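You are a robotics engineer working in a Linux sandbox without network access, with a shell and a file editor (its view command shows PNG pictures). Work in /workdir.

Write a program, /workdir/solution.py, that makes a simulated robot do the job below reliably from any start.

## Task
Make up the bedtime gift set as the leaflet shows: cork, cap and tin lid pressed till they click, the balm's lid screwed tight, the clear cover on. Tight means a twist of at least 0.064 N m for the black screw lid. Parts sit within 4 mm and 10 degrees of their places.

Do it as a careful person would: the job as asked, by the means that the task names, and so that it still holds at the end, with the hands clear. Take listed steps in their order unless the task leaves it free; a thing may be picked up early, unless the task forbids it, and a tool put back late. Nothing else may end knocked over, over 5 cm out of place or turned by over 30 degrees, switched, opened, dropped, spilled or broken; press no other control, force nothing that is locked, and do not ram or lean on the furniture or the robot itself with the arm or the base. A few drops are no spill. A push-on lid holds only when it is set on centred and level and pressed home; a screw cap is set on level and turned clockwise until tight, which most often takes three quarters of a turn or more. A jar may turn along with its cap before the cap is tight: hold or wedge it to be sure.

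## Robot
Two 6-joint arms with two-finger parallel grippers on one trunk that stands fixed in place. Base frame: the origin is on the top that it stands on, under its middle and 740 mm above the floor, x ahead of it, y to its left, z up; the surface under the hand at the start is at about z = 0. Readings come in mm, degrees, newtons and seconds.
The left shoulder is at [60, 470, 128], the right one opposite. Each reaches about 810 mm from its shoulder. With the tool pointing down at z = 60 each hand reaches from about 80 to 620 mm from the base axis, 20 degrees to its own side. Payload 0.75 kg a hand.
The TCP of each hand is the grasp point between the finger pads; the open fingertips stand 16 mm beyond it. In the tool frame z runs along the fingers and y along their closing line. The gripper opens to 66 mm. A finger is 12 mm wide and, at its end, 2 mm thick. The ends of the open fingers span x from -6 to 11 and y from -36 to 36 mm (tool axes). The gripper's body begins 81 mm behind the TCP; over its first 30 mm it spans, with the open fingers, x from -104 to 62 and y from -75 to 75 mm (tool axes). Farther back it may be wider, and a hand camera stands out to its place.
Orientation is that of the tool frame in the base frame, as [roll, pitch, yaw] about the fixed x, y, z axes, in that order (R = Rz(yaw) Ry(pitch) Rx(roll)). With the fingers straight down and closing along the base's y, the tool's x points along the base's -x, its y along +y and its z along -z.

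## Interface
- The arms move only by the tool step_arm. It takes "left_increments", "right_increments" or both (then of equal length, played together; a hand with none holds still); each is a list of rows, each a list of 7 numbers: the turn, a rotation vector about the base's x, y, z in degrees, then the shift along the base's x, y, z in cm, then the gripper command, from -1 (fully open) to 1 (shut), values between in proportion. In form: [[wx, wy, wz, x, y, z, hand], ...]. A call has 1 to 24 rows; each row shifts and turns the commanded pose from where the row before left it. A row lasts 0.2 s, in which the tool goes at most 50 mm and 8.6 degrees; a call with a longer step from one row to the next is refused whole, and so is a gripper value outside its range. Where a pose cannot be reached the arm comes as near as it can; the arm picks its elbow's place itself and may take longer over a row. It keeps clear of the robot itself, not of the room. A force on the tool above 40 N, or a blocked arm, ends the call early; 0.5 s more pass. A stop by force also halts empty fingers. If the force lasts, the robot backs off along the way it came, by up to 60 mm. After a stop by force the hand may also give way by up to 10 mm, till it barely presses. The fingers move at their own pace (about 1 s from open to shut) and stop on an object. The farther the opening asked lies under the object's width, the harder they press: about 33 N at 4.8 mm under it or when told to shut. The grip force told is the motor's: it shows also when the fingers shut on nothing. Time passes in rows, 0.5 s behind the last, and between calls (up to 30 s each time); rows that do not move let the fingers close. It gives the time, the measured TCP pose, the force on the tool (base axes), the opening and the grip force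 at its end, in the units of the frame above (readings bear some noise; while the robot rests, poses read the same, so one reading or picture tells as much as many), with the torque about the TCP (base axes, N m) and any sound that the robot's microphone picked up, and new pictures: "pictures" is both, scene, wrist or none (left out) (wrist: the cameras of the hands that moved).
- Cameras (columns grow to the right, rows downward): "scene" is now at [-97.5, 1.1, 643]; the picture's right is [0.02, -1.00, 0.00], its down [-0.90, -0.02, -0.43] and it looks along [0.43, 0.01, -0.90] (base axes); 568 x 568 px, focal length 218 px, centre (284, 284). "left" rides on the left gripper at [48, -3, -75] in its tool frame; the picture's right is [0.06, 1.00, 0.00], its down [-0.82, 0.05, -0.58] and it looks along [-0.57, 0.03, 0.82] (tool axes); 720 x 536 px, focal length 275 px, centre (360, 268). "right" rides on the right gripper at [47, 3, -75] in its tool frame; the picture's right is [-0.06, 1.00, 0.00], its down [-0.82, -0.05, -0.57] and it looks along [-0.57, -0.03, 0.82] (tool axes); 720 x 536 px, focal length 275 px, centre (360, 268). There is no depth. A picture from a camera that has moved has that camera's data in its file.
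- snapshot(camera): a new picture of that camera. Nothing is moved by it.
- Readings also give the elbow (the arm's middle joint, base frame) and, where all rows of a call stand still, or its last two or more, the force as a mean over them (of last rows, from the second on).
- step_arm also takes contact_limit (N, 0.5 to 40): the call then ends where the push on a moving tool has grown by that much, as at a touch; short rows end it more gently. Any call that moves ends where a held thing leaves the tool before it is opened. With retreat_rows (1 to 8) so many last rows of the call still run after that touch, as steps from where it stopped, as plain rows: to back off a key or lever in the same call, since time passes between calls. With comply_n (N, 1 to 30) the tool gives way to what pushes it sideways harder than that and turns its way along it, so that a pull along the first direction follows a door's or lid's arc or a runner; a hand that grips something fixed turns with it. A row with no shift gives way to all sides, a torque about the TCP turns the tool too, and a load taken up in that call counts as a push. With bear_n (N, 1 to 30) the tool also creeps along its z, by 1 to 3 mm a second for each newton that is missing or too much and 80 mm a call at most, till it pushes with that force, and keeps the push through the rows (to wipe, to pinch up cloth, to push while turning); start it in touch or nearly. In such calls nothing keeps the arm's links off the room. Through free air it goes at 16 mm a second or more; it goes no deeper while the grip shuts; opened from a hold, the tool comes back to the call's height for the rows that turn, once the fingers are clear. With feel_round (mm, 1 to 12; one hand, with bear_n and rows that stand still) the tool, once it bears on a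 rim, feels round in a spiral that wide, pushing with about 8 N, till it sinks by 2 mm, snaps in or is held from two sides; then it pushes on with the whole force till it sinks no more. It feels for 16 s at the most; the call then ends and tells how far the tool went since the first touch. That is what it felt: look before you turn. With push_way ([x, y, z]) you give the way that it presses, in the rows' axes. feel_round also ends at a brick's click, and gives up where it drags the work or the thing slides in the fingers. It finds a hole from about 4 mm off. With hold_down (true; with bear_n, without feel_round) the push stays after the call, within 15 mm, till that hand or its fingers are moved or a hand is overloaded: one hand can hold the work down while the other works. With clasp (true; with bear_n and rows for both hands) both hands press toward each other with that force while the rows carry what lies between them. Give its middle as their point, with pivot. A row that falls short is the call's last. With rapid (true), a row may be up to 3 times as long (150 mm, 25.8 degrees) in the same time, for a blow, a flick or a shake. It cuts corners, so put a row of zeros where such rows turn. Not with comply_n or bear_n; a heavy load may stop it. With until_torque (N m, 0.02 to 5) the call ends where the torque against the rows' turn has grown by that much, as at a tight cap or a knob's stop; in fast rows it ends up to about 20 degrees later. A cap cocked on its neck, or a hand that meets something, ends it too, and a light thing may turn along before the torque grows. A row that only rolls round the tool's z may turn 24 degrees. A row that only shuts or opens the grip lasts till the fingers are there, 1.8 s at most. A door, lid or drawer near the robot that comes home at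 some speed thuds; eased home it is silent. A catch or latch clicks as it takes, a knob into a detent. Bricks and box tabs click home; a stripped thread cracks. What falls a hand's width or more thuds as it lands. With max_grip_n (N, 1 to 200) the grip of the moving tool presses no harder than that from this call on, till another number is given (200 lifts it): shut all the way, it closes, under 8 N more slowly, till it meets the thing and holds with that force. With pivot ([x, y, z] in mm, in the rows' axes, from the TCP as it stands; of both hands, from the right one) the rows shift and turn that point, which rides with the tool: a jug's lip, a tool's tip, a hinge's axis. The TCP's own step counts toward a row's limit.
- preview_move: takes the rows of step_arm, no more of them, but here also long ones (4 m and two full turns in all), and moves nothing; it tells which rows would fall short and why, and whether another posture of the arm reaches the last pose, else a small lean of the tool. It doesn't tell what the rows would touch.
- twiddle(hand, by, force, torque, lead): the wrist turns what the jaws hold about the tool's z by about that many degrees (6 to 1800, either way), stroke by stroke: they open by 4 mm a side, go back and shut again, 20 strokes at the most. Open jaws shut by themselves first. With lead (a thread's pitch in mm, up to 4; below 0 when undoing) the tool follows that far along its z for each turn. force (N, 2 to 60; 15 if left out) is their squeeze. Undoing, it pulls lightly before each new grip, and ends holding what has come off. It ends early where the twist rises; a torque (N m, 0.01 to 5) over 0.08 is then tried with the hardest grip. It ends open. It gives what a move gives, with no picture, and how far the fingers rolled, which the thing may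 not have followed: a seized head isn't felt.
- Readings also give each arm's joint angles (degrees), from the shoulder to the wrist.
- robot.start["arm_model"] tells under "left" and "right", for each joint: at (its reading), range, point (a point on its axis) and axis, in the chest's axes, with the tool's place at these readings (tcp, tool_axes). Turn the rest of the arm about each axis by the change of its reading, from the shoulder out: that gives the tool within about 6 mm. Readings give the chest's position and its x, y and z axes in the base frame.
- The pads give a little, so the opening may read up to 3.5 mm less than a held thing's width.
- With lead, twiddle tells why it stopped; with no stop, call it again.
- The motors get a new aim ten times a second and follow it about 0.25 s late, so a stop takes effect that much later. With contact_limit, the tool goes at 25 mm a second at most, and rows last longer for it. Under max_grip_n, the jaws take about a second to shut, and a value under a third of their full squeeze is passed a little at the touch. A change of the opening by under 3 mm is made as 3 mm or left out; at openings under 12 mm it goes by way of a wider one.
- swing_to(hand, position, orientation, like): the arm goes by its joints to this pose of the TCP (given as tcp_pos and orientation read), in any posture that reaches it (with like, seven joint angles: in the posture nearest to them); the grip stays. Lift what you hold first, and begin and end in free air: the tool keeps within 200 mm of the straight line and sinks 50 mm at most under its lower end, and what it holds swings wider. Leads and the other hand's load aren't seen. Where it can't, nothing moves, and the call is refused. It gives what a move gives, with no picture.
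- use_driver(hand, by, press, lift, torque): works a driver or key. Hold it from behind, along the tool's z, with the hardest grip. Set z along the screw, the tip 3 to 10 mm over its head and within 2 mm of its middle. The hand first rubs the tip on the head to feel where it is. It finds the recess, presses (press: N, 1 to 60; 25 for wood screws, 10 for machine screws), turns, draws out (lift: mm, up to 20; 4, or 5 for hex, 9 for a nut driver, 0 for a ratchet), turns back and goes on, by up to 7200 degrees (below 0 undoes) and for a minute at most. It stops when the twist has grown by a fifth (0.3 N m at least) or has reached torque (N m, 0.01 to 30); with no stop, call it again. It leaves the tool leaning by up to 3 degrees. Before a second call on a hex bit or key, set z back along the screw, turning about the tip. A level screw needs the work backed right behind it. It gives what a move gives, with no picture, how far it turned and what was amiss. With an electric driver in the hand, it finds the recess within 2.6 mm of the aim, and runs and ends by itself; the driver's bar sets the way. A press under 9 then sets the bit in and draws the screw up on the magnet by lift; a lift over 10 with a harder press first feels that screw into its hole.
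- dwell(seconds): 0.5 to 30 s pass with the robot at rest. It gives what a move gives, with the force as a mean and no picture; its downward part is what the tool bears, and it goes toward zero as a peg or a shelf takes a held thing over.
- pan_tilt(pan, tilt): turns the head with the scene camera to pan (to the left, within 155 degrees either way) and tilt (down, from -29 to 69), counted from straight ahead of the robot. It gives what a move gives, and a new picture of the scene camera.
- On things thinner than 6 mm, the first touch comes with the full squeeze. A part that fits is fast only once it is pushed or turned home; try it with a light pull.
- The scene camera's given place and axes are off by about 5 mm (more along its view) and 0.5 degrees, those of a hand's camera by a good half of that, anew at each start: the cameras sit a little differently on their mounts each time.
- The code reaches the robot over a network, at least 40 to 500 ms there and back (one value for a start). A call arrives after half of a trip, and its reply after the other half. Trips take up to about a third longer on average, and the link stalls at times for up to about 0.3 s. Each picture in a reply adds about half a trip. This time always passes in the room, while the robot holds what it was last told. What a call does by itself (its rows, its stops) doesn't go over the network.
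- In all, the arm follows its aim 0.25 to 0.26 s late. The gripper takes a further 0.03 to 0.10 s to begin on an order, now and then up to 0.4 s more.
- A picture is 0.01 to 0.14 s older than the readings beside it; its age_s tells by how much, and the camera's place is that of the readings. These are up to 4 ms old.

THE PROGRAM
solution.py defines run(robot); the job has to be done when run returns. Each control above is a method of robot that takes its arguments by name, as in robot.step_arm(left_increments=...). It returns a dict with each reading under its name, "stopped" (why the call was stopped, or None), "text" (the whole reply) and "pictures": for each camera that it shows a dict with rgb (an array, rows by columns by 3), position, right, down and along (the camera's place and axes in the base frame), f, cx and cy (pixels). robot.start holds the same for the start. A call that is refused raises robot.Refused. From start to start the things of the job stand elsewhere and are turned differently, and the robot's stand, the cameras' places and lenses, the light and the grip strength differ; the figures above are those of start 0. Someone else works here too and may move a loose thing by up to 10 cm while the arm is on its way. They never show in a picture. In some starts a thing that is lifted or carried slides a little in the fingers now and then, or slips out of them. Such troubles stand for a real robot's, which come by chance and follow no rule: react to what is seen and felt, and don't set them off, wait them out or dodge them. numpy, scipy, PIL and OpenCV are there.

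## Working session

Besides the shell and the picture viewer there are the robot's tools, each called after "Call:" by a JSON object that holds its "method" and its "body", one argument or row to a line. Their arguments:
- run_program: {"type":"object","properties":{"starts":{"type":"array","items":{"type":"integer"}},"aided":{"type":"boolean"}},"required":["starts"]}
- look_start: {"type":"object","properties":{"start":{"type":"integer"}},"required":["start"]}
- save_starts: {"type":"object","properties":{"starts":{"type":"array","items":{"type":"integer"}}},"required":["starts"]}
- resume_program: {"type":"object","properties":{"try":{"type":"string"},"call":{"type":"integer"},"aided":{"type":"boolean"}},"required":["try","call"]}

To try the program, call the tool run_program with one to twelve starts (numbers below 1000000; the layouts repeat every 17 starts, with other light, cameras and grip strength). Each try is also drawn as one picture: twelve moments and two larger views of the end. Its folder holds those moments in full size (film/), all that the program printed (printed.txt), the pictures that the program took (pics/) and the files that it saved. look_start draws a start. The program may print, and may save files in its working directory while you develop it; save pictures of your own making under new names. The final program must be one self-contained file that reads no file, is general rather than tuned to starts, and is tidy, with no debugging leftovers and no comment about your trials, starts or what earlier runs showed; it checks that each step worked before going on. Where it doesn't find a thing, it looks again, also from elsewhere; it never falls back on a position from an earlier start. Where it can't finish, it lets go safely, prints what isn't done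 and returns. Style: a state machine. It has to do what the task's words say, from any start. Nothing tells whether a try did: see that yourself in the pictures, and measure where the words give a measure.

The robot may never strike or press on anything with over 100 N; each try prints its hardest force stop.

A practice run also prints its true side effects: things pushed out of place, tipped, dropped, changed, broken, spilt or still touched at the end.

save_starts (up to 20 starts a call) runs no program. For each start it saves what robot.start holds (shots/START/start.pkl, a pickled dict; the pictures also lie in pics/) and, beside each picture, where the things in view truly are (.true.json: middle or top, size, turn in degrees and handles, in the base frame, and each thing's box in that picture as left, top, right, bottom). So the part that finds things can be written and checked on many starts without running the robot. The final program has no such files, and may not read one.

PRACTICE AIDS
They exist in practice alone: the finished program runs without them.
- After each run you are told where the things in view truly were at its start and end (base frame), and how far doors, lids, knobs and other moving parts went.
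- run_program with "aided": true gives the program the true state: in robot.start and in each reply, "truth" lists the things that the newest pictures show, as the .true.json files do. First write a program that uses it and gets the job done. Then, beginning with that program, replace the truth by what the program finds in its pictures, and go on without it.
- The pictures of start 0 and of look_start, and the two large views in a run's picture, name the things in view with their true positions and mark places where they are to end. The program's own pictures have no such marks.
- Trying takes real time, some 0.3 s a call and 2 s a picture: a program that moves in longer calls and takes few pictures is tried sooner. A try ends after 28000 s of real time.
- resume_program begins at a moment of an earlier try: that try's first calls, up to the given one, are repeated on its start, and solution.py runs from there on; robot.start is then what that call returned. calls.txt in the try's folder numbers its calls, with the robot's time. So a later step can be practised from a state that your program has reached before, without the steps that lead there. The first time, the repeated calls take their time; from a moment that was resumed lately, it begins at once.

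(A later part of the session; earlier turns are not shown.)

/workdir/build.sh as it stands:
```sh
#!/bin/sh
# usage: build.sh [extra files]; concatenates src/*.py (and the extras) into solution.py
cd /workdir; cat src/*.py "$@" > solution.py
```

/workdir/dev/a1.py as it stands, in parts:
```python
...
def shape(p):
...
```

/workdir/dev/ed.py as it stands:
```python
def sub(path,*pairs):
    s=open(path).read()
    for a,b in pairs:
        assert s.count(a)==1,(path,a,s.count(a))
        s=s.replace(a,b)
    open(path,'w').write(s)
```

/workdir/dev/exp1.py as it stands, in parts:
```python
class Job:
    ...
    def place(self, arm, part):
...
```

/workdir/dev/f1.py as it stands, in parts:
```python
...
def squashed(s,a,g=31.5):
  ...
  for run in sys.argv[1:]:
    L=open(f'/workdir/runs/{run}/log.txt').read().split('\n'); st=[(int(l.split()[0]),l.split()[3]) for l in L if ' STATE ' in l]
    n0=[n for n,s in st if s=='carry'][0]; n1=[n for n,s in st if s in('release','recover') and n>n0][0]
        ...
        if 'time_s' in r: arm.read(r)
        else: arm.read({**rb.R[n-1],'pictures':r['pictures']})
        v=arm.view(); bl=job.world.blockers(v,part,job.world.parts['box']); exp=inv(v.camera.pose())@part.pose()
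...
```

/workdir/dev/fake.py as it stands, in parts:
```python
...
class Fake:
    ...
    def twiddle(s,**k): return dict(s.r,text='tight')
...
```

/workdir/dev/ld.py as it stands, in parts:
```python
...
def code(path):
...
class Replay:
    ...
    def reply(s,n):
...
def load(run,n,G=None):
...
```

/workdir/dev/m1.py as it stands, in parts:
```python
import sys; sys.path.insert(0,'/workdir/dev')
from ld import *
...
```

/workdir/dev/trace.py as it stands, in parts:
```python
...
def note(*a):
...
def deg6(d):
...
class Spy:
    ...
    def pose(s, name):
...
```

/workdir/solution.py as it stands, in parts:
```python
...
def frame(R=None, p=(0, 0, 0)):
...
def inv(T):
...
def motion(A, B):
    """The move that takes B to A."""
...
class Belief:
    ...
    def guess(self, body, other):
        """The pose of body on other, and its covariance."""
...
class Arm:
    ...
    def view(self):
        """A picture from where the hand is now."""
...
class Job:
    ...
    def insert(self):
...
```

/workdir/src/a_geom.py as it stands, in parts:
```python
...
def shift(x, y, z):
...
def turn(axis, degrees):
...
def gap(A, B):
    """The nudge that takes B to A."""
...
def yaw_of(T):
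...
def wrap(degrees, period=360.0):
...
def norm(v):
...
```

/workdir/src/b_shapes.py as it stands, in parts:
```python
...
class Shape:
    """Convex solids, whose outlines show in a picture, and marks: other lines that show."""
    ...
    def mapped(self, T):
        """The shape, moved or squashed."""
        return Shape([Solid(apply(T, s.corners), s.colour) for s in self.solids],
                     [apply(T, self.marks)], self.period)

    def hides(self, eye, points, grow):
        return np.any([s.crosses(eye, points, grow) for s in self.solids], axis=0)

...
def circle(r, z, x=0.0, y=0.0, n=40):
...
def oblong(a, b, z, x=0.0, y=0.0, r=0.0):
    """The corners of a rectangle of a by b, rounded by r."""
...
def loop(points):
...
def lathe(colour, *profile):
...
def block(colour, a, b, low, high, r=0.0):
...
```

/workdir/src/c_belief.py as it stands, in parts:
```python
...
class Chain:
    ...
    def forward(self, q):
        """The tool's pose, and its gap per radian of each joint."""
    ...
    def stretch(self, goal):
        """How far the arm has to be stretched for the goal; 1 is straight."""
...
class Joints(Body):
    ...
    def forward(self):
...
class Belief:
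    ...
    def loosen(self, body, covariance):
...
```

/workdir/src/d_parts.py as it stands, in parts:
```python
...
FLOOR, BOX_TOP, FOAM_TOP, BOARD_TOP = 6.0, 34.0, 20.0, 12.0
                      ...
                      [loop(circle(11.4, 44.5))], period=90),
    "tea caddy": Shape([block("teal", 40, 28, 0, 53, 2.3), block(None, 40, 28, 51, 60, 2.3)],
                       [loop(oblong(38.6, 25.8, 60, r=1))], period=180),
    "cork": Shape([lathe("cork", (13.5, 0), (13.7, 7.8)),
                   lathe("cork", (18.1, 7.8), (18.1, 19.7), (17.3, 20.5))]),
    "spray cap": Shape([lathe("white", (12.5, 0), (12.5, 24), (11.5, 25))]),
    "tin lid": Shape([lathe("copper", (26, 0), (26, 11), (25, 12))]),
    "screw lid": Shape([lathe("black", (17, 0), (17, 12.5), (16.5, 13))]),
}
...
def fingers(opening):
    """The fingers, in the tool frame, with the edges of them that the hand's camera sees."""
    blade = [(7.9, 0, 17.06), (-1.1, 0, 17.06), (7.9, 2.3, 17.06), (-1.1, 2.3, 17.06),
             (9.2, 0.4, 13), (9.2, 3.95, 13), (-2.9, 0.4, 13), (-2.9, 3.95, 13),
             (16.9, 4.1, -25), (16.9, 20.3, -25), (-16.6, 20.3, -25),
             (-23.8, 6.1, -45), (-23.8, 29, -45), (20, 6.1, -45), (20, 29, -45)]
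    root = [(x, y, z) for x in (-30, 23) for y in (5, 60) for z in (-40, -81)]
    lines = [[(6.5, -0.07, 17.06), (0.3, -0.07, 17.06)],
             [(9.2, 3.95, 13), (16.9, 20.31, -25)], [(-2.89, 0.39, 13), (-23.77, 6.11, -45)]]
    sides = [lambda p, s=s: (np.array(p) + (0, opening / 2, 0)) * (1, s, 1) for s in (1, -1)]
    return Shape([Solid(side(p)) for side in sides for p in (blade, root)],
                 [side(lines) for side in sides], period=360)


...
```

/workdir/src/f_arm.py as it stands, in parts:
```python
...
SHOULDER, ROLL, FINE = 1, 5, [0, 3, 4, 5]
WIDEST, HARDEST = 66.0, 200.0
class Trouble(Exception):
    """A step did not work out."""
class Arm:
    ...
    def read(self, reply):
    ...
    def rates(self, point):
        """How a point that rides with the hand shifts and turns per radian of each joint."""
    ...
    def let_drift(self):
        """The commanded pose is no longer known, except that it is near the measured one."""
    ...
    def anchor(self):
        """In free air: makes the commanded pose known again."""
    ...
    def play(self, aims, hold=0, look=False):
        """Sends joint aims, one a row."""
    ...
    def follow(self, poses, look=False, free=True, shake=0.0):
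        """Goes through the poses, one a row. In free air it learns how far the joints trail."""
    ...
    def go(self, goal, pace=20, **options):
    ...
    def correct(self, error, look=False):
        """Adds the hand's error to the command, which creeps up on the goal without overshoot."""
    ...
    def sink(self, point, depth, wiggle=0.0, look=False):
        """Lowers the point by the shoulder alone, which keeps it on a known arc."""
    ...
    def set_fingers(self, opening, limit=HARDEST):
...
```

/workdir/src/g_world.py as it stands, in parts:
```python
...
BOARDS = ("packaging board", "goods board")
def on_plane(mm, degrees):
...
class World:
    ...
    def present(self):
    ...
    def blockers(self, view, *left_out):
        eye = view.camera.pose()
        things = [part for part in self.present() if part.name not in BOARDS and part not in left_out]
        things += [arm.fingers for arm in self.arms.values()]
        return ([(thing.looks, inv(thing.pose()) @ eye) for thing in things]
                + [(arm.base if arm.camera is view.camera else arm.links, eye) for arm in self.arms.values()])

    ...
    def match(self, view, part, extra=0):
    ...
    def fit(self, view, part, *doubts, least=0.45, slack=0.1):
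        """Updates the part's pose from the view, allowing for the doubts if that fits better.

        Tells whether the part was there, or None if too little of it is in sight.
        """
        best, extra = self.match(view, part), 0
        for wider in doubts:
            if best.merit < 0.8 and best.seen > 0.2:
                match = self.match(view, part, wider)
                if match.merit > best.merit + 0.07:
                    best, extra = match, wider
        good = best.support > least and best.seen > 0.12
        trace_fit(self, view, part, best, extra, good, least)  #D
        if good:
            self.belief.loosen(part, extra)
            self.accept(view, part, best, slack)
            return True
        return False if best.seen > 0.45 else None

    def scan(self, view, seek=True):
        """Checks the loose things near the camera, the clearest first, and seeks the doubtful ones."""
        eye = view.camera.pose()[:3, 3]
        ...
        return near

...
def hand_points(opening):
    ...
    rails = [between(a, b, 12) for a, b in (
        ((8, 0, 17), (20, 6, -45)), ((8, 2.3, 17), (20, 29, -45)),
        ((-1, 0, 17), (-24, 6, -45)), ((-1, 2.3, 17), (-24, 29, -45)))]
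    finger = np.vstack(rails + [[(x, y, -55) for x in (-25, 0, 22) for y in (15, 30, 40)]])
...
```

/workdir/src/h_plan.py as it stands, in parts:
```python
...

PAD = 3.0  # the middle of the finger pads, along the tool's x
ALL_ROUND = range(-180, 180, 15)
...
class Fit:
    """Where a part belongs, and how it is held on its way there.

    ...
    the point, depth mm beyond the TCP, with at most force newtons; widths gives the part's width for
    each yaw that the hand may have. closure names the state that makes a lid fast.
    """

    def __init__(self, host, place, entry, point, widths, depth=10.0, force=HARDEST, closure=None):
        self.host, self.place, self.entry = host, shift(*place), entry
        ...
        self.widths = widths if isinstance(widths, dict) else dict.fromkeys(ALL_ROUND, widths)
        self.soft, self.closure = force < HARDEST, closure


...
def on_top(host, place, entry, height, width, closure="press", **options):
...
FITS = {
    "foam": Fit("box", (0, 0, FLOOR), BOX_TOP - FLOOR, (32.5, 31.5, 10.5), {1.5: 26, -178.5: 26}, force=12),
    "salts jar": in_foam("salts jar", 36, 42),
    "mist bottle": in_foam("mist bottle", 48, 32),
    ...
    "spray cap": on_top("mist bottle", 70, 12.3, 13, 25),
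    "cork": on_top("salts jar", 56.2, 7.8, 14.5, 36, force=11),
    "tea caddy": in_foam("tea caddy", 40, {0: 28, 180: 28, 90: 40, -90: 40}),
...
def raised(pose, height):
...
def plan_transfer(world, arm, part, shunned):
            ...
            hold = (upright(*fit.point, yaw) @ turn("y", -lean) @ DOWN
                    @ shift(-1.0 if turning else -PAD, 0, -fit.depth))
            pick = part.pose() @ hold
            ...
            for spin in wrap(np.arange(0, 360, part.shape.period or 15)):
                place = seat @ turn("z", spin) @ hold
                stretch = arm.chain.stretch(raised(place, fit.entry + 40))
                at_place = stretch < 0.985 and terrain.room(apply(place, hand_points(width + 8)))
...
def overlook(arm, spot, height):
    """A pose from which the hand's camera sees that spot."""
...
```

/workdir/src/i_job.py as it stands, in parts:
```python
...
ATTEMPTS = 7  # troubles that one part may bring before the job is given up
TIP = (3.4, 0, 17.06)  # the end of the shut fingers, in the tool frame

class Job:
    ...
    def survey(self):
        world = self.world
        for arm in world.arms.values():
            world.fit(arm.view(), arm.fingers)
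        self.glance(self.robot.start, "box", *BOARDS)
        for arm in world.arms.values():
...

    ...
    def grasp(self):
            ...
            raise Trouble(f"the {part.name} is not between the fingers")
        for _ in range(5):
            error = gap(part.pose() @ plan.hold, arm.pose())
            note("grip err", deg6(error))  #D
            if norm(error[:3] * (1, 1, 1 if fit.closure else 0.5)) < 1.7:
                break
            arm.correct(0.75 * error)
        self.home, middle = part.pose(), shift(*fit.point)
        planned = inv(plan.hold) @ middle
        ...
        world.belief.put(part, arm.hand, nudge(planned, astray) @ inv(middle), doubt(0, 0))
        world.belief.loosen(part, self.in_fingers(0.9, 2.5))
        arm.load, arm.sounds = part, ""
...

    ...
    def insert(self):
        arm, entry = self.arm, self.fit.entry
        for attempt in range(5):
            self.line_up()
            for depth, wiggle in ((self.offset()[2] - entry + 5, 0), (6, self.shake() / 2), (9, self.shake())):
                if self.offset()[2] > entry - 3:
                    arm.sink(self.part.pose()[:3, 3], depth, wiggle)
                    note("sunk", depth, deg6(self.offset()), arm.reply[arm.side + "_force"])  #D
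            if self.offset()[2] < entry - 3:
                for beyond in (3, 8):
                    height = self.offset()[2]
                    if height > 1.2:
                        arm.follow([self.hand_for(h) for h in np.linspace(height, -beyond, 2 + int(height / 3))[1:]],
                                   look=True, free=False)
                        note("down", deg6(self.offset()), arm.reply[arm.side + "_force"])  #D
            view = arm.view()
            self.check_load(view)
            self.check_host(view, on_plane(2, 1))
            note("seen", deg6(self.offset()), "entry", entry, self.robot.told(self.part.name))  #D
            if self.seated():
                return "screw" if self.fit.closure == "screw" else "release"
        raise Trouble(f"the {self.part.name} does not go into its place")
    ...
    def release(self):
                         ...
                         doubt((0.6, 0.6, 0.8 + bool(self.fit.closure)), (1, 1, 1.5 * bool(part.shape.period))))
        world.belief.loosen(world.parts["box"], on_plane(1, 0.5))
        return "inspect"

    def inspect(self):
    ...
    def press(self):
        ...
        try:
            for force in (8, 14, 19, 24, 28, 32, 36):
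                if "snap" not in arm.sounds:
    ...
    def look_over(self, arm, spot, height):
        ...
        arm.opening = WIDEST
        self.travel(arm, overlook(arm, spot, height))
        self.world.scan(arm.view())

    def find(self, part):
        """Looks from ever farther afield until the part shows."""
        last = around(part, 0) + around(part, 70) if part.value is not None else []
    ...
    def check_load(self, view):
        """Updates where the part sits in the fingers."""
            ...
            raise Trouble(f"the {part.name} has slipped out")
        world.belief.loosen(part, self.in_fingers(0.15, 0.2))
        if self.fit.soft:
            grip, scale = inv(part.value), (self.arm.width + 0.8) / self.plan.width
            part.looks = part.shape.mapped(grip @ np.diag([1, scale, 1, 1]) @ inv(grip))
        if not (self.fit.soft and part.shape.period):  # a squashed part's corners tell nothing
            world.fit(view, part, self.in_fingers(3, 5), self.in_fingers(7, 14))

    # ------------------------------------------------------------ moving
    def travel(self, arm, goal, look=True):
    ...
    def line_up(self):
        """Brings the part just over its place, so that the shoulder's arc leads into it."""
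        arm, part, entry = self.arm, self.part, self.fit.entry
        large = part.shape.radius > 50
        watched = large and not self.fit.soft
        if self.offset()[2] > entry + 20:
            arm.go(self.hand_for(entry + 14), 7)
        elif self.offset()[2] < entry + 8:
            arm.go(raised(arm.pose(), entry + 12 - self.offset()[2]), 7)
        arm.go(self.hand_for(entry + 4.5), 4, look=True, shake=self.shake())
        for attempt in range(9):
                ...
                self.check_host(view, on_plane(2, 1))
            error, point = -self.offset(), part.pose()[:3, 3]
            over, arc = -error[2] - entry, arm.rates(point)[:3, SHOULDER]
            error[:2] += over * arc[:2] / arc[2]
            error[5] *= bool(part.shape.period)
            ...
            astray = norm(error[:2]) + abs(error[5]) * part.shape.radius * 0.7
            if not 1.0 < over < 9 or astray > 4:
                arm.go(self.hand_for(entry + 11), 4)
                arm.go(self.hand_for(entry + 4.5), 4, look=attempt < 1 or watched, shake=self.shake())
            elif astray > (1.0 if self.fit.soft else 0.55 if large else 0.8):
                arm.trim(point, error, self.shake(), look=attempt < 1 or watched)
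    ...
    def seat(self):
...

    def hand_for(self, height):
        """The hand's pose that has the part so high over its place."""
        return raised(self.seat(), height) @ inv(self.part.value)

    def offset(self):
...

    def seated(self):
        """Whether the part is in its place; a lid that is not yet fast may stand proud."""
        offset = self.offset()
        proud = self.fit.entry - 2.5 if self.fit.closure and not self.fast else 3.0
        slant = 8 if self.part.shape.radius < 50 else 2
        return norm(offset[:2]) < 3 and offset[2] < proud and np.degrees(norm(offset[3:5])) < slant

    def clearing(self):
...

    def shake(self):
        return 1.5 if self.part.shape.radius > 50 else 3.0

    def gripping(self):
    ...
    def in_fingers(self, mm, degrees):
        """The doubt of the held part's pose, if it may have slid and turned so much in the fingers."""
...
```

```bash
cd /workdir
cat > /tmp/e.py <<'E'
import sys; sys.path.insert(0,'/workdir/dev')
from ed import sub
sub('/workdir/src/d_parts.py',
('''    "tea caddy": Shape([block("teal", 40, 28, 0, 53, 2.3), block(None, 40, 28, 51, 60, 2.3)],
                       [loop(oblong(38.6, 25.8, 60, r=1))], period=180),
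    "cork": Shape([lathe("cork", (13.5, 0), (13.7, 7.8)),
                   lathe("cork", (18.1, 7.8), (18.1, 19.7), (17.3, 20.5))]),
''','''    "tea caddy": Shape([block("teal", 40, 28, 0, 56, 1.5), block("metal", 39.8, 28.8, 52, 59.8, 2)],
                       [loop(oblong(37.4, 25, 60, r=1)), loop(oblong(40, 28, 50, r=1.5))]
                       + [loop(oblong(20.5, 23.3, x)[:, ::-1] + (0, 0, 32.65)) for x in (20, -20)], period=180),
    "cork": Shape([lathe("cork", (13.5, 0), (13.7, 7.3)), lathe("cork", (18.1, 7.3), (18.2, 19))],
                  [loop(circle(18.2, 19))]),
'''),
('''    "tin lid": Shape([lathe("copper", (26, 0), (26, 11), (25, 12))]),
''','''    "tin lid": Shape([lathe("copper", (25.8, 0), (25.8, 6.5), (25.2, 12.7))], [loop(circle(25.15, 12.7))]),
'''))
sub('/workdir/src/g_world.py',
('''        things = [part for part in self.present() if part.name not in BOARDS and part not in left_out]
        things += [arm.fingers for arm in self.arms.values()]
        return ([(thing.looks, inv(thing.pose()) @ eye) for thing in things]
''','''        things = [part for part in self.present() if part.name not in BOARDS]
        things += [arm.fingers for arm in self.arms.values()]
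        return ([(thing.looks, inv(thing.pose()) @ eye) for thing in things if thing not in left_out]
'''),
('match.merit > best.merit + 0.07','match.merit > best.merit + 0.15'),
('''    def scan(self''','''    def fit_squash(self, view, part, axes, scale, extra):
        """Finds how much a held part is narrowed and sheared along the y of these axes."""
        def merit(guess):
            part.looks = part.shape.squashed(axes, *guess)
            return self.match(view, part, extra).merit

        best = max((np.array([scale, shear]) for shear in np.linspace(-0.2, 0.2, 9)), key=merit)
        for step in (0.02, 0.01, 0.005):
            best = max((best + step * np.array(way) for way in ((0, 0), (1, 0), (-1, 0), (0, 1), (0, -1))), key=merit)
        note("squash", best, "guess", scale)  #D
        part.looks = part.shape.squashed(axes, *best)

    def scan(self'''))
sub('/workdir/src/b_shapes.py',
('''    def hides(self''','''    def squashed(self, axes, scale, shear=0.0):
        """The shape, narrowed and sheared along the y of these axes."""
        return self.mapped(axes @ frame([[1, 0, 0], [shear, scale, 0], [0, 0, 1]]) @ inv(axes))

    def hides(self'''),
('"""The shape, moved or squashed."""\n        ',''))
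E
python3 /tmp/e.py; ./build.sh dev/trace.py dev/main.py; cat dev/off.py; cat > dev/f4.py <<'E'
from ld import *
import time
G=code('/workdir/solution.py'); globals().update({k:v for k,v in G.items() if not k.startswith('__') and k!='run'})
G['note']=lambda *a:None; G['trace_fit']=lambda w,v,p,m,*a:print(f'  {p.name} s{m.support:.2f} v{m.seen:.2f} u{m.surprise:.0f}',deg6(motion(m.pose,w.belief.guess(p,v.camera)[0])).round(1),end='')
class R: Refused=Exception
for i in range(17):
    r=R(); r.start=pickle.load(open(f'/workdir/shots/{i}/start.pkl','rb')); w=World(r); print(i,end='')
    for a in w.arms.values(): w.fit(a.view(),a.fingers)
    print()
E
cd dev; python3 f4.py | sed -E 's/ +/ /g'
```

```text
"""offline harness"""
import sys,glob,pickle,time,json
for f in sorted(glob.glob('/workdir/src/*.py')): exec(compile(open(f).read(),f,'exec'),globals())
np.set_printoptions(precision=2,suppress=True,linewidth=200,sign=' ')
TRUE={'box':'purple gift box base','foam':'pink foam insert','salts jar':'bath salts jar','mist bottle':'pillow mist bottle','candle tin':'travel candle tin','purple roll-on':'purple roll-on oil','green roll-on':'green roll-on oil','balm jar':'square balm jar','tea caddy':'teal tea caddy','cork':'cork stopper','spray cap':'white spray cap','tin lid':'copper tin lid','screw lid':'black screw lid','cover':'clear gift cover'}
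def tpose(truth,n):
    t=[t for t in truth if t['name']==TRUE[n]]
    if not t: return None
    t=t[0]; return upright(*t['centre'][:2],t['foot_top_z'][0],wrap(t['yaw']+90,180))
def overlay(view,items,crop=None,k=2,gam=.7):
    im=cv2.resize((255*(view.rgb/255.)**gam).astype(np.uint8),None,fx=k,fy=k,interpolation=cv2.INTER_CUBIC)
    for pts,col in items:
        for u in (pts+.5)*k-.5:
            if np.abs(u).max()<5000: cv2.circle(im,tuple(np.int32(u*16)),16,col,-1,cv2.LINE_AA,4)
    if crop: im=im[crop[1]*k:crop[3]*k,crop[0]*k:crop[2]*k]
    return np.ascontiguousarray(im[...,::-1])
0 fingers s0.91 v1.00 u1 [-0.1 -1.9 -0.3 0.1 0.1 0.2] fingers s0.96 v1.00 u9 [-3.6 -0.9 2.3 -0.6 0.1 0.1]
1 fingers s0.97 v1.00 u5 [-3.3 1.8 3.4 0.2 -0.1 0.2] fingers s0.97 v1.00 u1 [ 0.6 -0.7 -0. -0.1 0.1 -0. ]
2 fingers s0.91 v1.00 u3 [-0.2 -3.4 -2.6 0. 0.1 -0. ] fingers s0.94 v1.00 u2 [-2.1 -1.9 2.1 0. -0.1 -0.1]
3 fingers s0.93 v1.00 u3 [-1.6 -2.4 -1.6 0. -0.1 0.3] fingers s0.97 v1.00 u3 [-2.5 0.6 2.7 0.1 0. 0.1]
4 fingers s0.92 v1.00 u3 [ 1.5 2.5 1.3 0.2 -0.2 -0.1] fingers s0.93 v1.00 u3 [-2.3 -1.2 2.6 -0.2 0. -0.2]
5 fingers s0.96 v1.00 u6 [ 1. 2. 3.6 0.3 0.3 0.2] fingers s0.96 v1.00 u3 [ 1.7 -1.7 -2.3 -0.1 -0.1 -0.2]
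6 fingers s0.95 v1.00 u4 [-3.6 1.4 -2.6 0.1 -0.2 -0.1] fingers s0.94 v1.00 u6 [ 1.1 2.1 -1.7 -0.2 0.1 -0.6]
7 fingers s0.98 v1.00 u4 [-3.8 1. 1.9 -0. -0.2 0.3] fingers s0.95 v1.00 u2 [-2.6 -0.1 -1.6 -0.1 0.1 -0.1]
8 fingers s0.95 v1.00 u2 [ 0.6 1.3 -2.6 0.1 -0.2 -0. ] fingers s0.92 v1.00 u8 [-6. 2.2 1.3 -0. -0.3 -0.3]
9 fingers s0.97 v1.00 u2 [-0.5 -0.3 -3. 0.1 -0.1 0.1] fingers s0.97 v1.00 u2 [-2. 1. -0.4 -0.1 0.1 -0.2]
10 fingers s0.95 v1.00 u3 [-1.4 0.7 1.5 -0. 0.3 0.2] fingers s0.96 v1.00 u5 [ 0.7 4.1 0.4 -0.4 -0. -0.3]
11 fingers s0.94 v1.00 u2 [-0.4 0.1 2.4 0.1 -0.1 0.2] fingers s0.96 v1.00 u4 [ 3.5 2.9 0.1 -0.2 0.2 -0.1]
12 fingers s0.96 v1.00 u4 [-1.8 3. -0.2 -0. -0. 0.4] fingers s0.93 v1.00 u1 [-0.6 -2.1 -1.9 -0. -0.1 0.1]
13 fingers s0.97 v1.00 u2 [-2.1 -1.3 1.9 0.2 -0. -0. ] fingers s0.92 v1.00 u4 [ 1.2 1.3 -2.3 -0.2 0.1 -0.4]
14 fingers s0.96 v1.00 u1 [-1.2 1.3 0.5 -0. -0.1 -0. ] fingers s0.97 v1.00 u4 [-3.8 -1.5 0.7 -0.2 0. -0.1]
15 fingers s0.97 v1.00 u2 [-0.5 0.8 2.6 0.2 0.2 0. ] fingers s0.96 v1.00 u6 [-1.8 -5.1 2.3 0.1 -0.1 -0.1]
16 fingers s0.91 v1.00 u16 [ 4.5 2.7 -8.2 0.1 0.1 0.1] fingers s0.97 v1.00 u5 [ 2.5 -1.3 -4. -0.2 0.2 -0.1]
```

```bash
cd /workdir; cat > /tmp/e.py <<'E'
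import sys; sys.path.insert(0,'/workdir/dev')
from ed import sub
sub('/workdir/src/d_parts.py',
('''    blade = [(7.9, 0, 17.06), (-1.1, 0, 17.06), (7.9, 2.3, 17.06), (-1.1, 2.3, 17.06),
             (9.2, 0.4, 13), (9.2, 3.95, 13), (-2.9, 0.4, 13), (-2.9, 3.95, 13),
             (16.9, 4.1, -25), (16.9, 20.3, -25), (-16.6, 20.3, -25),
             (-23.8, 6.1, -45), (-23.8, 29, -45), (20, 6.1, -45), (20, 29, -45)]
    root = [(x, y, z) for x in (-30, 23) for y in (5, 60) for z in (-40, -81)]
    lines = [[(6.5, -0.07, 17.06), (0.3, -0.07, 17.06)],
             [(9.2, 3.95, 13), (16.9, 20.31, -25)], [(-2.89, 0.39, 13), (-23.77, 6.11, -45)]]
''','''    blade = [(7, 0, 17.06), (-2, 0, 17.06), (7, 2.3, 17.06), (-2, 2.3, 17.06),
             (8.3, 0.4, 13), (8.3, 3.95, 13), (-3.8, 0.4, 13), (-3.8, 3.95, 13),
             (16, 4.1, -25), (16, 20.3, -25), (-17.5, 20.3, -25),
             (-24.7, 6.1, -45), (-24.7, 29, -45), (19, 6.1, -45), (19, 29, -45)]
    root = [(x, y, z) for x in (-31, 22) for y in (5, 60) for z in (-40, -81)]
    lines = [[(5.6, -0.07, 17.06), (-0.6, -0.07, 17.06)],
             [(8.3, 3.95, 13), (16, 20.31, -25)], [(-3.79, 0.39, 13), (-24.67, 6.11, -45)]]
'''))
sub('/workdir/src/g_world.py',
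('''        ((8, 0, 17), (20, 6, -45)), ((8, 2.3, 17), (20, 29, -45)),
        ((-1, 0, 17), (-24, 6, -45)), ((-1, 2.3, 17), (-24, 29, -45)))]''',
'''        ((7, 0, 17), (19, 6, -45)), ((7, 2.3, 17), (19, 29, -45)),
        ((-2, 0, 17), (-25, 6, -45)), ((-2, 2.3, 17), (-25, 29, -45)))]'''))
sub('/workdir/src/h_plan.py',
('PAD = 3.0','PAD = 2.3'),
('shift(-1.0 if turning else -PAD, 0','shift(0 if turning else -PAD, 0'),
('''    each yaw that the hand may have. closure names the state that makes a lid fast.
''','''    each yaw that the hand may have. closure names the state that makes a lid fast. way lists heights
    over the place, each with the part's shift along its x and its tilt about its y there.
'''),
('force=HARDEST, closure=None):','force=HARDEST, closure=None,\n                 way=((0, 0, 0),)):'),
('''        self.soft, self.closure = force < HARDEST, closure
''','''        self.soft, self.closure, self.way = force < HARDEST, closure, np.array(way)

    def sidestep(self, height):
        aside, tilt = (np.interp(height, self.way[:, 0], column) for column in self.way.T[1:])
        return shift(aside, 0, 0) @ turn("y", tilt)
'''),
('''    "foam": Fit("box", (0, 0, FLOOR), BOX_TOP - FLOOR, (32.5, 31.5, 10.5), {1.5: 26, -178.5: 26}, force=12),
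''','''    # Its near edge goes in first and is drawn against the wall, which squares it.
    "foam": Fit("box", (0, 0, FLOOR), BOX_TOP - FLOOR + 9, (32.5, 31.5, 10.5), {2.5: 24.7, -177.5: 24.7},
                force=12, way=((0, -3, 0), (15, -4, -3), (27, -3, -8), (30, 4, -8))),
'''),
('on_top("salts jar", 56.2, 7.8, 14.5, 36, force=11)','on_top("salts jar", 56.7, 7.3, 14, 35, force=11)'),
('place = seat @ turn("z", spin) @ hold\n','place = seat @ turn("z", spin) @ hold\n'),
('stretch = arm.chain.stretch(raised(place, fit.entry + 40))','stretch = arm.chain.stretch(raised(place, min(fit.entry, 28) + 40))'),
)
sub('/workdir/src/i_job.py',
('TIP = (3.4, 0','TIP = (2.5, 0'),
('''        for arm in world.arms.values():
            world.fit(arm.view(), arm.fingers)
''','''        for arm in world.arms.values():
            world.fit(arm.view(), arm.fingers, least=0.7)
'''),
('''        self.travel(arm, overlook(arm, spot, height))
        self.world.scan(arm.view())
''','''        self.travel(arm, overlook(arm, spot, height))
        view = arm.view()
        self.world.fit(view, arm.fingers, least=0.7)
        self.world.scan(view)
'''),
('''        for _ in range(5):
            error = gap(part.pose() @ plan.hold, arm.pose())
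            note("grip err", deg6(error))  #D
            if norm(error[:3] * (1, 1, 1 if fit.closure else 0.5)) < 1.7:
                break
            arm.correct(0.75 * error)
''','''        for left in range(4, -1, -1):
            error = gap(part.pose() @ plan.hold, arm.pose())
            miss = norm(error[:3] * (1, 1, 1 if fit.closure else 0.5))
            note("grip err", deg6(error), arm.reply[arm.side + "_force"])  #D
            if miss < 1.7 or not left:
                break
            if miss > 9 or (left < 3 and miss > 4):
                raise Trouble(f"the fingers do not get round the {part.name}")
            arm.correct(0.75 * error)
'''),
('world.belief.loosen(part, self.in_fingers(0.9, 2.5))','world.belief.loosen(part, self.in_fingers(0.9, 2.5 if self.large() else 0.4))'),
('''        for attempt in range(5):
            self.line_up()
            for depth, wiggle in ((self.offset()[2] - entry + 5, 0), (6, self.shake() / 2), (9, self.shake())):
                if self.offset()[2] > entry - 3:
                    arm.sink(self.part.pose()[:3, 3], depth, wiggle)
                    note("sunk", depth, deg6(self.offset()), arm.reply[arm.side + "_force"])  #D
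            if self.offset()[2] < entry - 3:
                for beyond in (3, 8):
                    height = self.offset()[2]
                    if height > 1.2:
                        arm.follow([self.hand_for(h) for h in np.linspace(height, -beyond, 2 + int(height / 3))[1:]],
                                   look=True, free=False)
                        note("down", deg6(self.offset()), arm.reply[arm.side + "_force"])  #D
            view = arm.view()
''','''        for attempt in range(5):
            self.line_up()
            for depth, wiggle in ((self.height() - entry + 5, 0), (6, self.shake() / 2), (9, self.shake())):
                if self.height() > entry - 3:
                    arm.sink(self.part.pose()[:3, 3], depth, wiggle)
                    note("sunk", depth, deg6(self.offset()), arm.reply[arm.side + "_force"])  #D
            for beyond in (3,) if self.fit.closure else (3, 8):
                height = self.height()
                if 1.2 < height < entry - 3:
                    if self.fit.closure:
                        arm.sink(self.part.pose()[:3, 3], height + beyond, look=True)
                    else:
                        heights = np.linspace(height, -beyond, 2 + int(height / 2.5))[1:]
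                        arm.follow([self.hand_for(h) for h in heights], look=True, free=False)
                    note("down", deg6(self.offset()), arm.reply[arm.side + "_force"])  #D
            view = arm.view()
'''),
('''            if self.seated():
                return "screw"''','''            if self.seated(3):
                return "screw"'''),
('for force in (8, 14, 19, 24, 28, 32, 36):','for force in (3, 5.5, 8, 10, 12, 14, 16, 19):'),
('''        world.belief.loosen(part, self.in_fingers(0.15, 0.2))
        if self.fit.soft:
            grip, scale = inv(part.value), (self.arm.width + 0.8) / self.plan.width
            part.looks = part.shape.mapped(grip @ np.diag([1, scale, 1, 1]) @ inv(grip))
        if not (self.fit.soft and part.shape.period):  # a squashed part's corners tell nothing
            world.fit(view, part, self.in_fingers(3, 5), self.in_fingers(7, 14))
''','''        scale = self.arm.width / self.plan.width
        if self.fit.soft and self.large():
            world.belief.loosen(part, self.in_fingers(2.5, 4))
            world.fit_squash(view, part, shift(*self.fit.point), scale)
        elif self.fit.soft:
            part.looks = part.shape.squashed(inv(part.value), scale)
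        world.belief.loosen(part, self.in_fingers(0.15, 0.2 if self.large() else 0.03))
        world.fit(view, part, self.in_fingers(3.5, 4 if self.large() else 0), self.in_fingers(7, 14))
'''),
('''        large = part.shape.radius > 50
        watched = large and not self.fit.soft
        if self.offset()[2] > entry + 20:
            arm.go(self.hand_for(entry + 14), 7)
        elif self.offset()[2] < entry + 8:
            arm.go(raised(arm.pose(), entry + 12 - self.offset()[2]), 7)
''','''        watched = self.large() and not self.fit.soft
        allowed = 2.2 if len(self.fit.way) > 1 else 0.55 if watched else 0.8
        if self.height() > entry + 20:
            arm.go(self.hand_for(entry + 14), 7)
        elif self.height() < entry + 8:
            arm.go(raised(arm.pose(), entry + 12 - self.height()), 7)
'''),
('''            error, point = -self.offset(), part.pose()[:3, 3]
            over, arc = -error[2] - entry, arm.rates(point)[:3, SHOULDER]
''','''            error, point = gap(self.target(entry), part.pose()), part.pose()[:3, 3]
            over, arc = -error[2], arm.rates(point)[:3, SHOULDER]
'''),
('astray > (1.0 if self.fit.soft else 0.55 if large else 0.8):','astray > allowed:'),
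('if not 1.0 < over < 9 or astray > 4:','if not 1.0 < over < 9 or astray > 3.3 + allowed:'),
('''    def hand_for(self, height):
        """The hand's pose that has the part so high over its place."""
        return raised(self.seat(), height) @ inv(self.part.value)
''','''    def target(self, height):
        """The part's pose when it is so high over its place."""
        return raised(self.seat() @ self.fit.sidestep(height), height)

    def hand_for(self, height):
        return self.target(height) @ inv(self.part.value)
'''),
('''    def seated(self):
        """Whether the part is in its place; a lid that is not yet fast may stand proud."""
        offset = self.offset()
        proud = self.fit.entry - 2.5 if self.fit.closure and not self.fast else 3.0
        slant = 8 if self.part.shape.radius < 50 else 2
        return norm(offset[:2]) < 3 and offset[2] < proud and np.degrees(norm(offset[3:5])) < slant
''','''    def height(self):
        return self.offset()[2]

    def seated(self, leeway=0.0):
        """Whether the part is in its place; a lid that is not yet fast may stand proud."""
        offset = self.offset()
        proud = self.fit.entry - 2.5 if self.fit.closure and not self.fast else 3.0
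        slant = 2 + leeway if self.large() else 8
        return norm(offset[:2]) < 3.5 + leeway and offset[2] < proud and np.degrees(norm(offset[3:5])) < slant
'''),
('''    def shake(self):
        return 1.5 if self.part.shape.radius > 50 else 3.0
''','''    def large(self):
        return self.part.shape.radius > 50

    def shake(self):
        return 1.5 if self.large() else 3.0
'''),
)
sub('/workdir/src/g_world.py',('axes, scale, extra):','axes, scale):'),('self.match(view, part, extra).merit\n\n','self.match(view, part).merit\n\n'))
E
python3 /tmp/e.py; ./build.sh dev/trace.py dev/main.py; cat > dev/f5.py <<'E'
from f1 import *
import time
G['note']=lambda *a:None
for run in sys.argv[1:]:
    L=open(f'/workdir/runs/{run}/log.txt').read().split('\n'); st=[(int(l.split()[0]),l.split()[3]) for l in L if ' STATE ' in l]
    n0=[n for n,s in st if s=='carry'][0]; n1=[n for n,s in st if s in('release','recover') and n>n0][0]
    _,job,rb=load(run,n0,G); part=job.part; arm=job.arm; print('==',run); w=job.world; box=w.parts['box'].pose(); job.plan.width=24.7
    G['trace_fit']=lambda w,v,p,m,*a:print(f'  s{m.support:.2f} v{m.seen:.2f} u{m.surprise:.0f}',end=' ')
    G['note']=lambda *a:print(*a[1:2],end=' ')
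    for n in sorted(rb.file):
        if not n0<=n<=min(n1,n0+14): continue
        r=rb.reply(n)
        if 'time_s' in r: arm.read(r)
        else: arm.read({**rb.R[n-1],'pictures':r['pictures']})
        t=time.time(); print(n,end=' '); job.check_load(arm.view())
        print('long',round(wrap(yaw_of(part.pose())-yaw_of(box),180),1),deg6(motion(inv(part.value),job.plan.hold)).round(1),f'{time.time()-t:.1f}s')
E
cd dev; python3 f5.py 014_start1 014_start8 014_start0 | sed -E 's/ +/ /g'
```

```text
== 014_start1
21 [ 0.96 0.02] s0.78 v0.27 u2 long 10.9 [-0.7 0.3 -1.9 -0. 4.9 -1.6] 1.8s
22 [ 0.76 -0.04] s0.76 v0.31 u1 long 0.8 [-0.9 0.2 -1.6 -0.4 4.2 0.5] 1.6s
24 [ 0.64 -0.05] s0.84 v0.34 u0 long 0.9 [-0.9 0. -1.8 -0.3 4.1 1.1] 1.5s
27 [ 0.64 0.15] s0.89 v0.30 u6 long -3.9 [ 0.1 0.1 -2.8 -1.2 -0.2 -4.3] 1.5s
== 014_start8
17 [ 0.97 0.01] s0.76 v0.22 u6 long -29.8 [ 0.8 -3.3 0.1 -1. 1.9 -1. ] 2.1s
18 [ 0.8 0.03] s0.76 v0.23 u0 long -1.4 [ 0.7 -3.7 0.4 -1.7 1. -1.2] 2.1s
20 [ 0.67 -0.05] s0.86 v0.26 u1 long 1.4 [ 0.4 -3.5 1.3 -1.4 1. 1.4] 1.4s
21 [ 0.65 -0.05] s0.86 v0.27 u0 long 0.9 [ 0.5 -3.6 1.2 -1.4 1.1 1.4] 1.4s
26 [ 0.74 0.21] s0.54 v0.21 u5 long -0.9 [-1.1 -2.9 0.8 0.1 -3.6 -2.3] 1.6s
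27 [ 0.76 0.23] s0.66 v0.21 u6 long -5.3 [ 1.5 -3.5 0.5 -1. 0.4 -6. ] 2.2s
== 014_start0
16 [ 0.85 0.07] s0.78 v0.25 u5 long -30.7 [ 0.9 1.9 1.4 -1.4 1.7 -5. ] 2.2s
17 [ 0.67 0.04] s0.76 v0.29 u0 long -4.5 [ 0.5 1.8 1.9 -2.1 1. -3.9] 2.2s
19 [ 0.63 0.09] s0.77 v0.28 u0 long -4.9 [ 0.4 1.9 2.7 -2.1 1. -5.2] 1.5s
20 [ 0.64 0.08] s0.77 v0.29 u0 long -5.7 [ 0.8 1.9 1.9 -1.9 1.3 -5. ] 1.5s
26 [ 0.62 0.21] s0.56 v0.26 u8 long -9.5 [-1.3 2.8 6.5 -1.4 0.3 -9.6] 1.6s
28 [ 0.64 0.18] s0.68 v0.27 u2 long -9.0 [ 0.5 2.1 3.5 -1.6 0. -8.8] 2.1s
30 [ 0.64 0.14] s0.78 v0.29 u0 long -7.7 [ 0.7 2. 2.6 -1.4 0.2 -7.5] 2.1s
```

```bash
cd /workdir; cat > /tmp/e.py <<'E'
import sys; sys.path.insert(0,'/workdir/dev')
from ed import sub
sub('/workdir/src/i_job.py',
('''        world.belief.loosen(world.parts["box"], on_plane(1, 0.5))
        return "inspect"
''','''        world.belief.loosen(world.parts["box"], on_plane(3, 2.5) if self.large() else on_plane(1, 0.5))
        return "inspect"
'''))
E
python3 /tmp/e.py; cat > dev/exp4.py <<'E'


class Exp(Job):
    def __init__(s, robot):
        super().__init__(robot)
        s.to_do = ['foam', 'tea caddy', 'balm jar', 'screw lid', 'cover']

    def log(s, tag):
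        arm, t = s.arm, s.robot.truth
        lid, box = t.get('black screw lid', {}), t.get('purple gift box base', {})
        note('SCREW', tag, 'q5', np.degrees(arm.q[ROLL]), 'lag', np.degrees(arm.aim - arm.q)[ROLL], 'T', arm.reply[arm.side + '_wrist_torque'], 'Fz', arm.reply[arm.side + '_force'][2],
             'w', arm.width, 'z', s.height(), 'lid', lid.get('centre'), lid.get('yaw'), lid.get('tilt'), lid.get('foot_top_z'), 'box', box.get('yaw'), 'jar', t.get('square balm jar', {}).get('yaw'))

    def screw(s):
        arm = s.arm
        variant = int(abs(s.robot.start['right_tcp_pos'][0] * 10)) % 3
        note('VARIANT', variant)
        s.log('begin')
        sign = np.sign(arm.joints.forward()[1][3:, ROLL] @ arm.pose()[:3, 2])
        if variant == 0:
            grip = arm.pose()
            arm.read(s.robot.twiddle(hand=arm.side, by=720, force=20, torque=0.1, lead=2))
            arm.let_drift(); s.log('twiddled')
            arm.opening = 44
            arm.go(raised(arm.pose(), 30), 10); arm.anchor()
            arm.go(raised(grip, 15), 10); arm.go(grip, 4)
            for _ in range(3):
                arm.correct(0.75 * gap(grip, arm.pose()))
            arm.set_fingers(0)
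            s.log('regrip')
        total, hard = 0, 0
        try:
            while total < 750 and hard < 4:
                if sign * np.degrees(arm.q[ROLL]) > 155:
                    arm.set_fingers(43)
                    aim = arm.aim.copy(); aim[ROLL] -= sign * np.radians(120)
                    back = aim.copy(); back[ROLL] -= sign * np.radians(120)
                    arm.play([aim, back], 1); s.log('back')
                    arm.set_fingers(0); s.log('shut')
                step = 5 if hard else 15
                aim = arm.aim.copy(); aim[ROLL] += sign * np.radians(step); total += step
                arm.play([aim], 1); s.log(total)
                hard += abs(np.degrees(arm.aim - arm.q)[ROLL]) > 1.4
        except Trouble as t:
            note('screw trouble', t)
        aim = arm.aim.copy(); aim[ROLL] = arm.q[ROLL]
        arm.play([aim], 1); s.log('relaxed')
        s.fast = True
        return 'release'


def run(robot):
    Exp(Spy(robot)).run()
E
./build.sh dev/trace.py dev/exp4.py; cat dev/fake.py; timeout 500 python3 dev/fake.py 0 | tail -5; grep -E "SCREW|TROUBLE|hover" /tmp/fake/log.txt | cut -c1-150 | head -20
```

```text
"""kinematic dry run of solution.py: vision stubbed, truth from the saved start"""
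import sys,pickle,json,glob,os,numpy as np
G={}; exec(compile(open('/workdir/solution.py').read(),'solution.py','exec'),G)
globals().update({k:v for k,v in G.items() if not k.startswith('__')})
class Fake:
    class Refused(Exception): pass
    def __init__(s,n):
        s.start=pickle.load(open(f'/workdir/shots/{n}/start.pkl','rb'))
        s.start['truth']=list({t['name']:t for f in glob.glob(f'/workdir/shots/{n}/pics/000_*.true.json') for t in json.load(open(f))['things']}.values())
        names=[t['name'] for t in s.start['truth']]
        for nm,c,top in (('gift goods board',[325,-360,6],12),('gift packaging board',[320,300,6],12),('gift set leaflet',[590,-30,133],265)):
            if nm not in names: s.start['truth'].append(dict(name=nm,centre=c,yaw=-90,tilt=0,foot_top_z=[0,top]))
        s.r=dict(s.start); s.ch={a:Chain(s.start,a) for a in('left','right')}; s.q={a:s.ch[a].at.copy() for a in s.ch}; s.T={a:s.ch[a].forward(s.q[a])[0] for a in s.ch}; s.t=0
    def step_arm(s,**k):
        for a in s.ch:
            rows=k.get(a+'_increments')
            if not rows: continue
            assert 1<=len(rows)<=24
            for r in rows:
                assert norm(r[:3])<=8.6 and norm(r[3:6])<=5 and -1<=r[6]<=1
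                s.T[a]=nudge(s.T[a],np.r_[np.array(r[3:6])*10,np.radians(r[:3])]); q=s.ch[a].inverse(s.T[a],s.q[a]); s.q[a]=s.q[a] if q is None else q
            s.t+=.2*len(rows)+.9; T=s.ch[a].forward(s.q[a])[0]
            s.r[a+'_tcp_pos']=T[:3,3].tolist(); s.r[a+'_orientation']=Rotation.from_matrix(T[:3,:3]).as_euler('xyz',degrees=True).tolist()
            s.r[a+'_joint angles']=np.insert(np.degrees(s.q[a]),2,0).tolist(); s.r[a+'_grip_width']=(1-r[6])*33; s.r[a+'_gripper_force']=20
            s.r['heard']='snap' if r[6]==1 and len(rows)==4 else None
        s.r['time_s']=s.t; s.r.pop('arm_model',0); return dict(s.r)
    def twiddle(s,**k): return dict(s.r,text='tight')
    def swing_to(s,**k): return dict(s.r)
    def pan_tilt(s,**k): return dict(s.r)
G['PLAY'][:]=1e-9; G['SAG'][:]=0
G['World'].fit=lambda *a,**k:True
G['World'].scan=lambda s,*a,**k:s.present()
G['Arm'].view=lambda s:None
G['Job'].gripping=lambda s:True
def glance(j,*a):
    for n,p in j.world.parts.items():
        T=j.robot.pose(n)
        if p.value is None and T is not None: j.world.belief.put(p,None,T,doubt(1,1)); p.trust=1
G['Job'].glance=glance
G['checkpoint']=lambda *a:None
os.makedirs('/tmp/fake',exist_ok=True); os.chdir('/tmp/fake')
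for n in map(int,sys.argv[1:]):
    open('log.txt','w'); f=Fake(n); t=time.process_time(); G['DEV']['calls']=0
    G['run'](f); print(n,'sim',round(f.t),'cpu',round(time.process_time()-t),'calls',G['DEV']['calls'],flush=True)Traceback (most recent call last):
  File "/workdir/dev/fake.py", line 44, in <module>
    G['run'](f); print(n,'sim',round(f.t),'cpu',round(time.process_time()-t),'calls',G['DEV']['calls'],flush=True)
    ~~~~~~~~^^^
  File "solution.py", line 1927, in run
    Exp(Spy(robot)).run()
    ~~~~~~~~~~~~~~~~~~~^^
  File "solution.py", line 1354, in run
    state = getattr(self, state)()
  File "solution.py", line 1439, in grasp
    self.check_load(arm.view())
    ~~~~~~~~~~~~~~~^^^^^^^^^^^^
  File "solution.py", line 1635, in check_load
    world.fit_squash(view, part, shift(*self.fit.point), scale)
    ~~~~~~~~~~~~~~~~^^^^^^^^^^^^^^^^^^^^^^^^^^^^^^^^^^^^^^^^^^^
  File "solution.py", line 1043, in fit_squash
    best = max((np.array([scale, shear]) for shear in np.linspace(-0.2, 0.2, 9)), key=merit)
  File "solution.py", line 1040, in merit
    part.looks = part.shape.squashed(axes, *guess)
                 ~~~~~~~~~~~~~~~~~~~^^^^^^^^^^^^^^
  File "solution.py", line 171, in squashed
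    return self.mapped(axes @ frame([[1, 0, 0], [shear, scale, 0], [0, 0, 1]]) @ inv(axes))
           ~~~~~~~~~~~^^^^^^^^^^^^^^^^^^^^^^^^^^^^^^^^^^^^^^^^^^^^^^^^^^^^^^^^^^^^^^^^^^^^^
  File "solution.py", line 166, in mapped
    return Shape([Solid(apply(T, s.corners), s.colour) for s in self.solids],
                  ~~~~~^^^^^^^^^^^^^^^^^^^^^^^^^^^^^^^
  File "solution.py", line 112, in __init__
    hull = ConvexHull(self.corners)
  File "scipy/spatial/_qhull.pyx", line 2492, in scipy.spatial._qhull.ConvexHull.__init__
  File "scipy/spatial/_qhull.pyx", line 356, in scipy.spatial._qhull._Qhull.__init__
scipy.spatial._qhull.QhullError: QH6154 Qhull precision error: Initial simplex is flat (facet 1 is coplanar with the interior point)

While executing:  | qhull i Qt
Options selected for Qhull 2020.2.r 2020/08/31:
  run-id 1516092167  incidence  Qtriangulate  _pre-merge  _zero-centrum
  _max-width 1.3e+02  Error-roundoff 8.9e-14  _one-merge 6.2e-13
  _near-inside 3.1e-12  Visible-distance 1.8e-13  U-max-coplanar 1.8e-13
  Width-outside 3.6e-13  _wide-facet 1.1e-12  _maxoutside 7.1e-13

precision problems (corrected unless 'Q0' or an error)
      2 degenerate hyperplanes recomputed with gaussian elimination
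      2 nearly singular or axis-parallel hyperplanes
      2 zero divisors during back substitute
      2 zero divisors during gaussian elimination

The input to qhull appears to be less than 3 dimensional, or a
computation has overflowed.

Qhull could not construct a clearly convex simplex from points:
- p2(v4):   -64    51     0
- p4(v3):    64    25    20
- p0(v2):    64    25     0
- p1(v1):   -64    51     0

The center point is coplanar with a facet, or a vertex is coplanar
with a neighboring facet.  The maximum round off error for
computing distances is 8.9e-14.  The center point, facets and distances
to the center point are as follows:

center point        0       38        5

facet p4 p0 p1 distance= -7.1e-15
facet p2 p0 p1 distance=    0
facet p2 p4 p1 distance=    0
facet p2 p4 p0 distance= 7.1e-15

These points either have a maximum or minimum x-coordinate, or
they maximize the determinant for k coordinates.  Trial points
are first selected from points that maximize a coordinate.

The min and max coordinates for each dimension are:
  0:       -64        64  difference=  128
  1:      25.2      50.8  difference= 25.6
  2:         0        20  difference=   20

If the input should be full dimensional, you have several options that
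may determine an initial simplex:
  - use 'QJ'  to joggle the input and make it full dimensional
  - use 'QbB' to scale the points to the unit cube
  - use 'QR0' to randomly rotate the input for different maximum points
  - use 'Qs'  to search all points for the initial simplex
  - use 'En'  to specify a maximum roundoff error less than 8.9e-14.
  - trace execution with 'T3' to see the determinant for each point.

If the input is lower dimensional:
  - use 'QJ' to joggle the input and make it full dimensional
  - use 'Qbk:0Bk:0' to delete coordinate k from the input.  You should
    pick the coordinate with the least range.  The hull will have the
    correct topology.
  - determine the flat containing the points, rotate the points
    into a coordinate plane, and delete the other coordinates.
  - add one or more points to make the input full dimensional.
```

```bash
cd /workdir; sed -i "s/^G\['Arm'\].view=.*/G['Arm'].view=lambda s:None; G['World'].fit_squash=lambda *a:None; G['Shape'].squashed=lambda s,*a:s/" dev/fake.py; timeout 500 python3 dev/fake.py 0 5 2>&1 | tail -8 | cut -c1-200; grep -E "TROUBLE|hover|sunk|down|plan " /tmp/fake/log.txt | cut -c1-150 | head -12; grep SCREW /tmp/fake/log.txt | cut -c1-100 | sed -n '1,3p;14,20p'
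```

```text
The gift set is made up.
0 sim 288 cpu 5 calls 135
The gift set is made up.
5 sim 299 cpu 5 calls 144
 11    25 plan left foam cost 3.95 yaw -10.50 21.50 lean 7.00 spin 0.00 stretch 0.92
 15    35 in hand vs plan [ 0.03  0.   -0.47  0.   -0.   -0.  ] width 0.00
 18    44 hover [ 0.16 -0.61 -4.47 -0.   -0.   -0.01] over 4.47
 19    46 sunk 9.47 [ 3.34  2.64 31.99  3.49 -7.22 -0.06] [3.3, -3.7, 2.7]
 20    50 down [-2.83 -0.96 -3.01 -0.   -0.    0.01] [3.3, -3.7, 2.7]
 22    54 plan right tea caddy cost 2.23 yaw -6.00 19.00 lean 0.00 spin 0.00 stretch 0.68
 27    67 in hand vs plan [-0.07  0.   -0.49  0.   -0.    0.  ] width 0.00
 30    75 hover [ 0.6   0.94 -4.5   0.    0.   -0.  ] over 4.50
 31    77 hover [-0.   -0.   -4.5  -0.21  0.14  0.  ] over 4.50
 32    79 sunk 9.50 [-0.74 -1.12 15.03 -0.94  0.62 -0.  ] [-0.2, 0.0, 0.2]
 33    82 down [ 0.01  0.01 -3.   -0.   -0.    0.  ] [-0.2, 0.0, 0.2]
 35    86 plan right balm jar cost 8.37 yaw 98.00 109.00 lean 0.00 spin 0.00 stretch 0.73
 56   137 SCREW begin q5 -1.52 lag -0.06 T [0.01, 0.0, 0.02] Fz 0.20 w 0.00 z -3.00 lid [300.0, -381
 57   137 SCREW twiddled q5 -1.52 lag 0.00 T [0.01, 0.0, 0.02] Fz 0.20 w 0.00 z -3.00 lid [300.0, -3
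 65   148 SCREW regrip q5 -1.52 lag -0.00 T [0.01, 0.0, 0.02] Fz 0.20 w 0.00 z -3.00 lid [300.0, -38
 76   165 SCREW 165 q5 163.48 lag 0.00 T [0.01, 0.0, 0.02] Fz 0.20 w 0.00 z -3.00 lid [300.0, -381.0
 79   174 SCREW back q5 -76.52 lag -0.00 T [0.01, 0.0, 0.02] Fz 0.20 w 43.00 z -3.00 lid [300.0, -38
 80   176 SCREW shut q5 -76.52 lag -0.00 T [0.01, 0.0, 0.02] Fz 0.20 w 0.00 z -3.00 lid [300.0, -381
 81   177 SCREW 180 q5 -61.52 lag -0.00 T [0.01, 0.0, 0.02] Fz 0.20 w 0.00 z -3.00 lid [300.0, -381.
 82   179 SCREW 195 q5 -46.52 lag -0.00 T [0.01, 0.0, 0.02] Fz 0.20 w 0.00 z -3.00 lid [300.0, -381.
 83   180 SCREW 210 q5 -31.52 lag -0.00 T [0.01, 0.0, 0.02] Fz 0.20 w 0.00 z -3.00 lid [300.0, -381.
 84   182 SCREW 225 q5 -16.52 lag -0.00 T [0.01, 0.0, 0.02] Fz 0.20 w 0.00 z -3.00 lid [300.0, -381.
```

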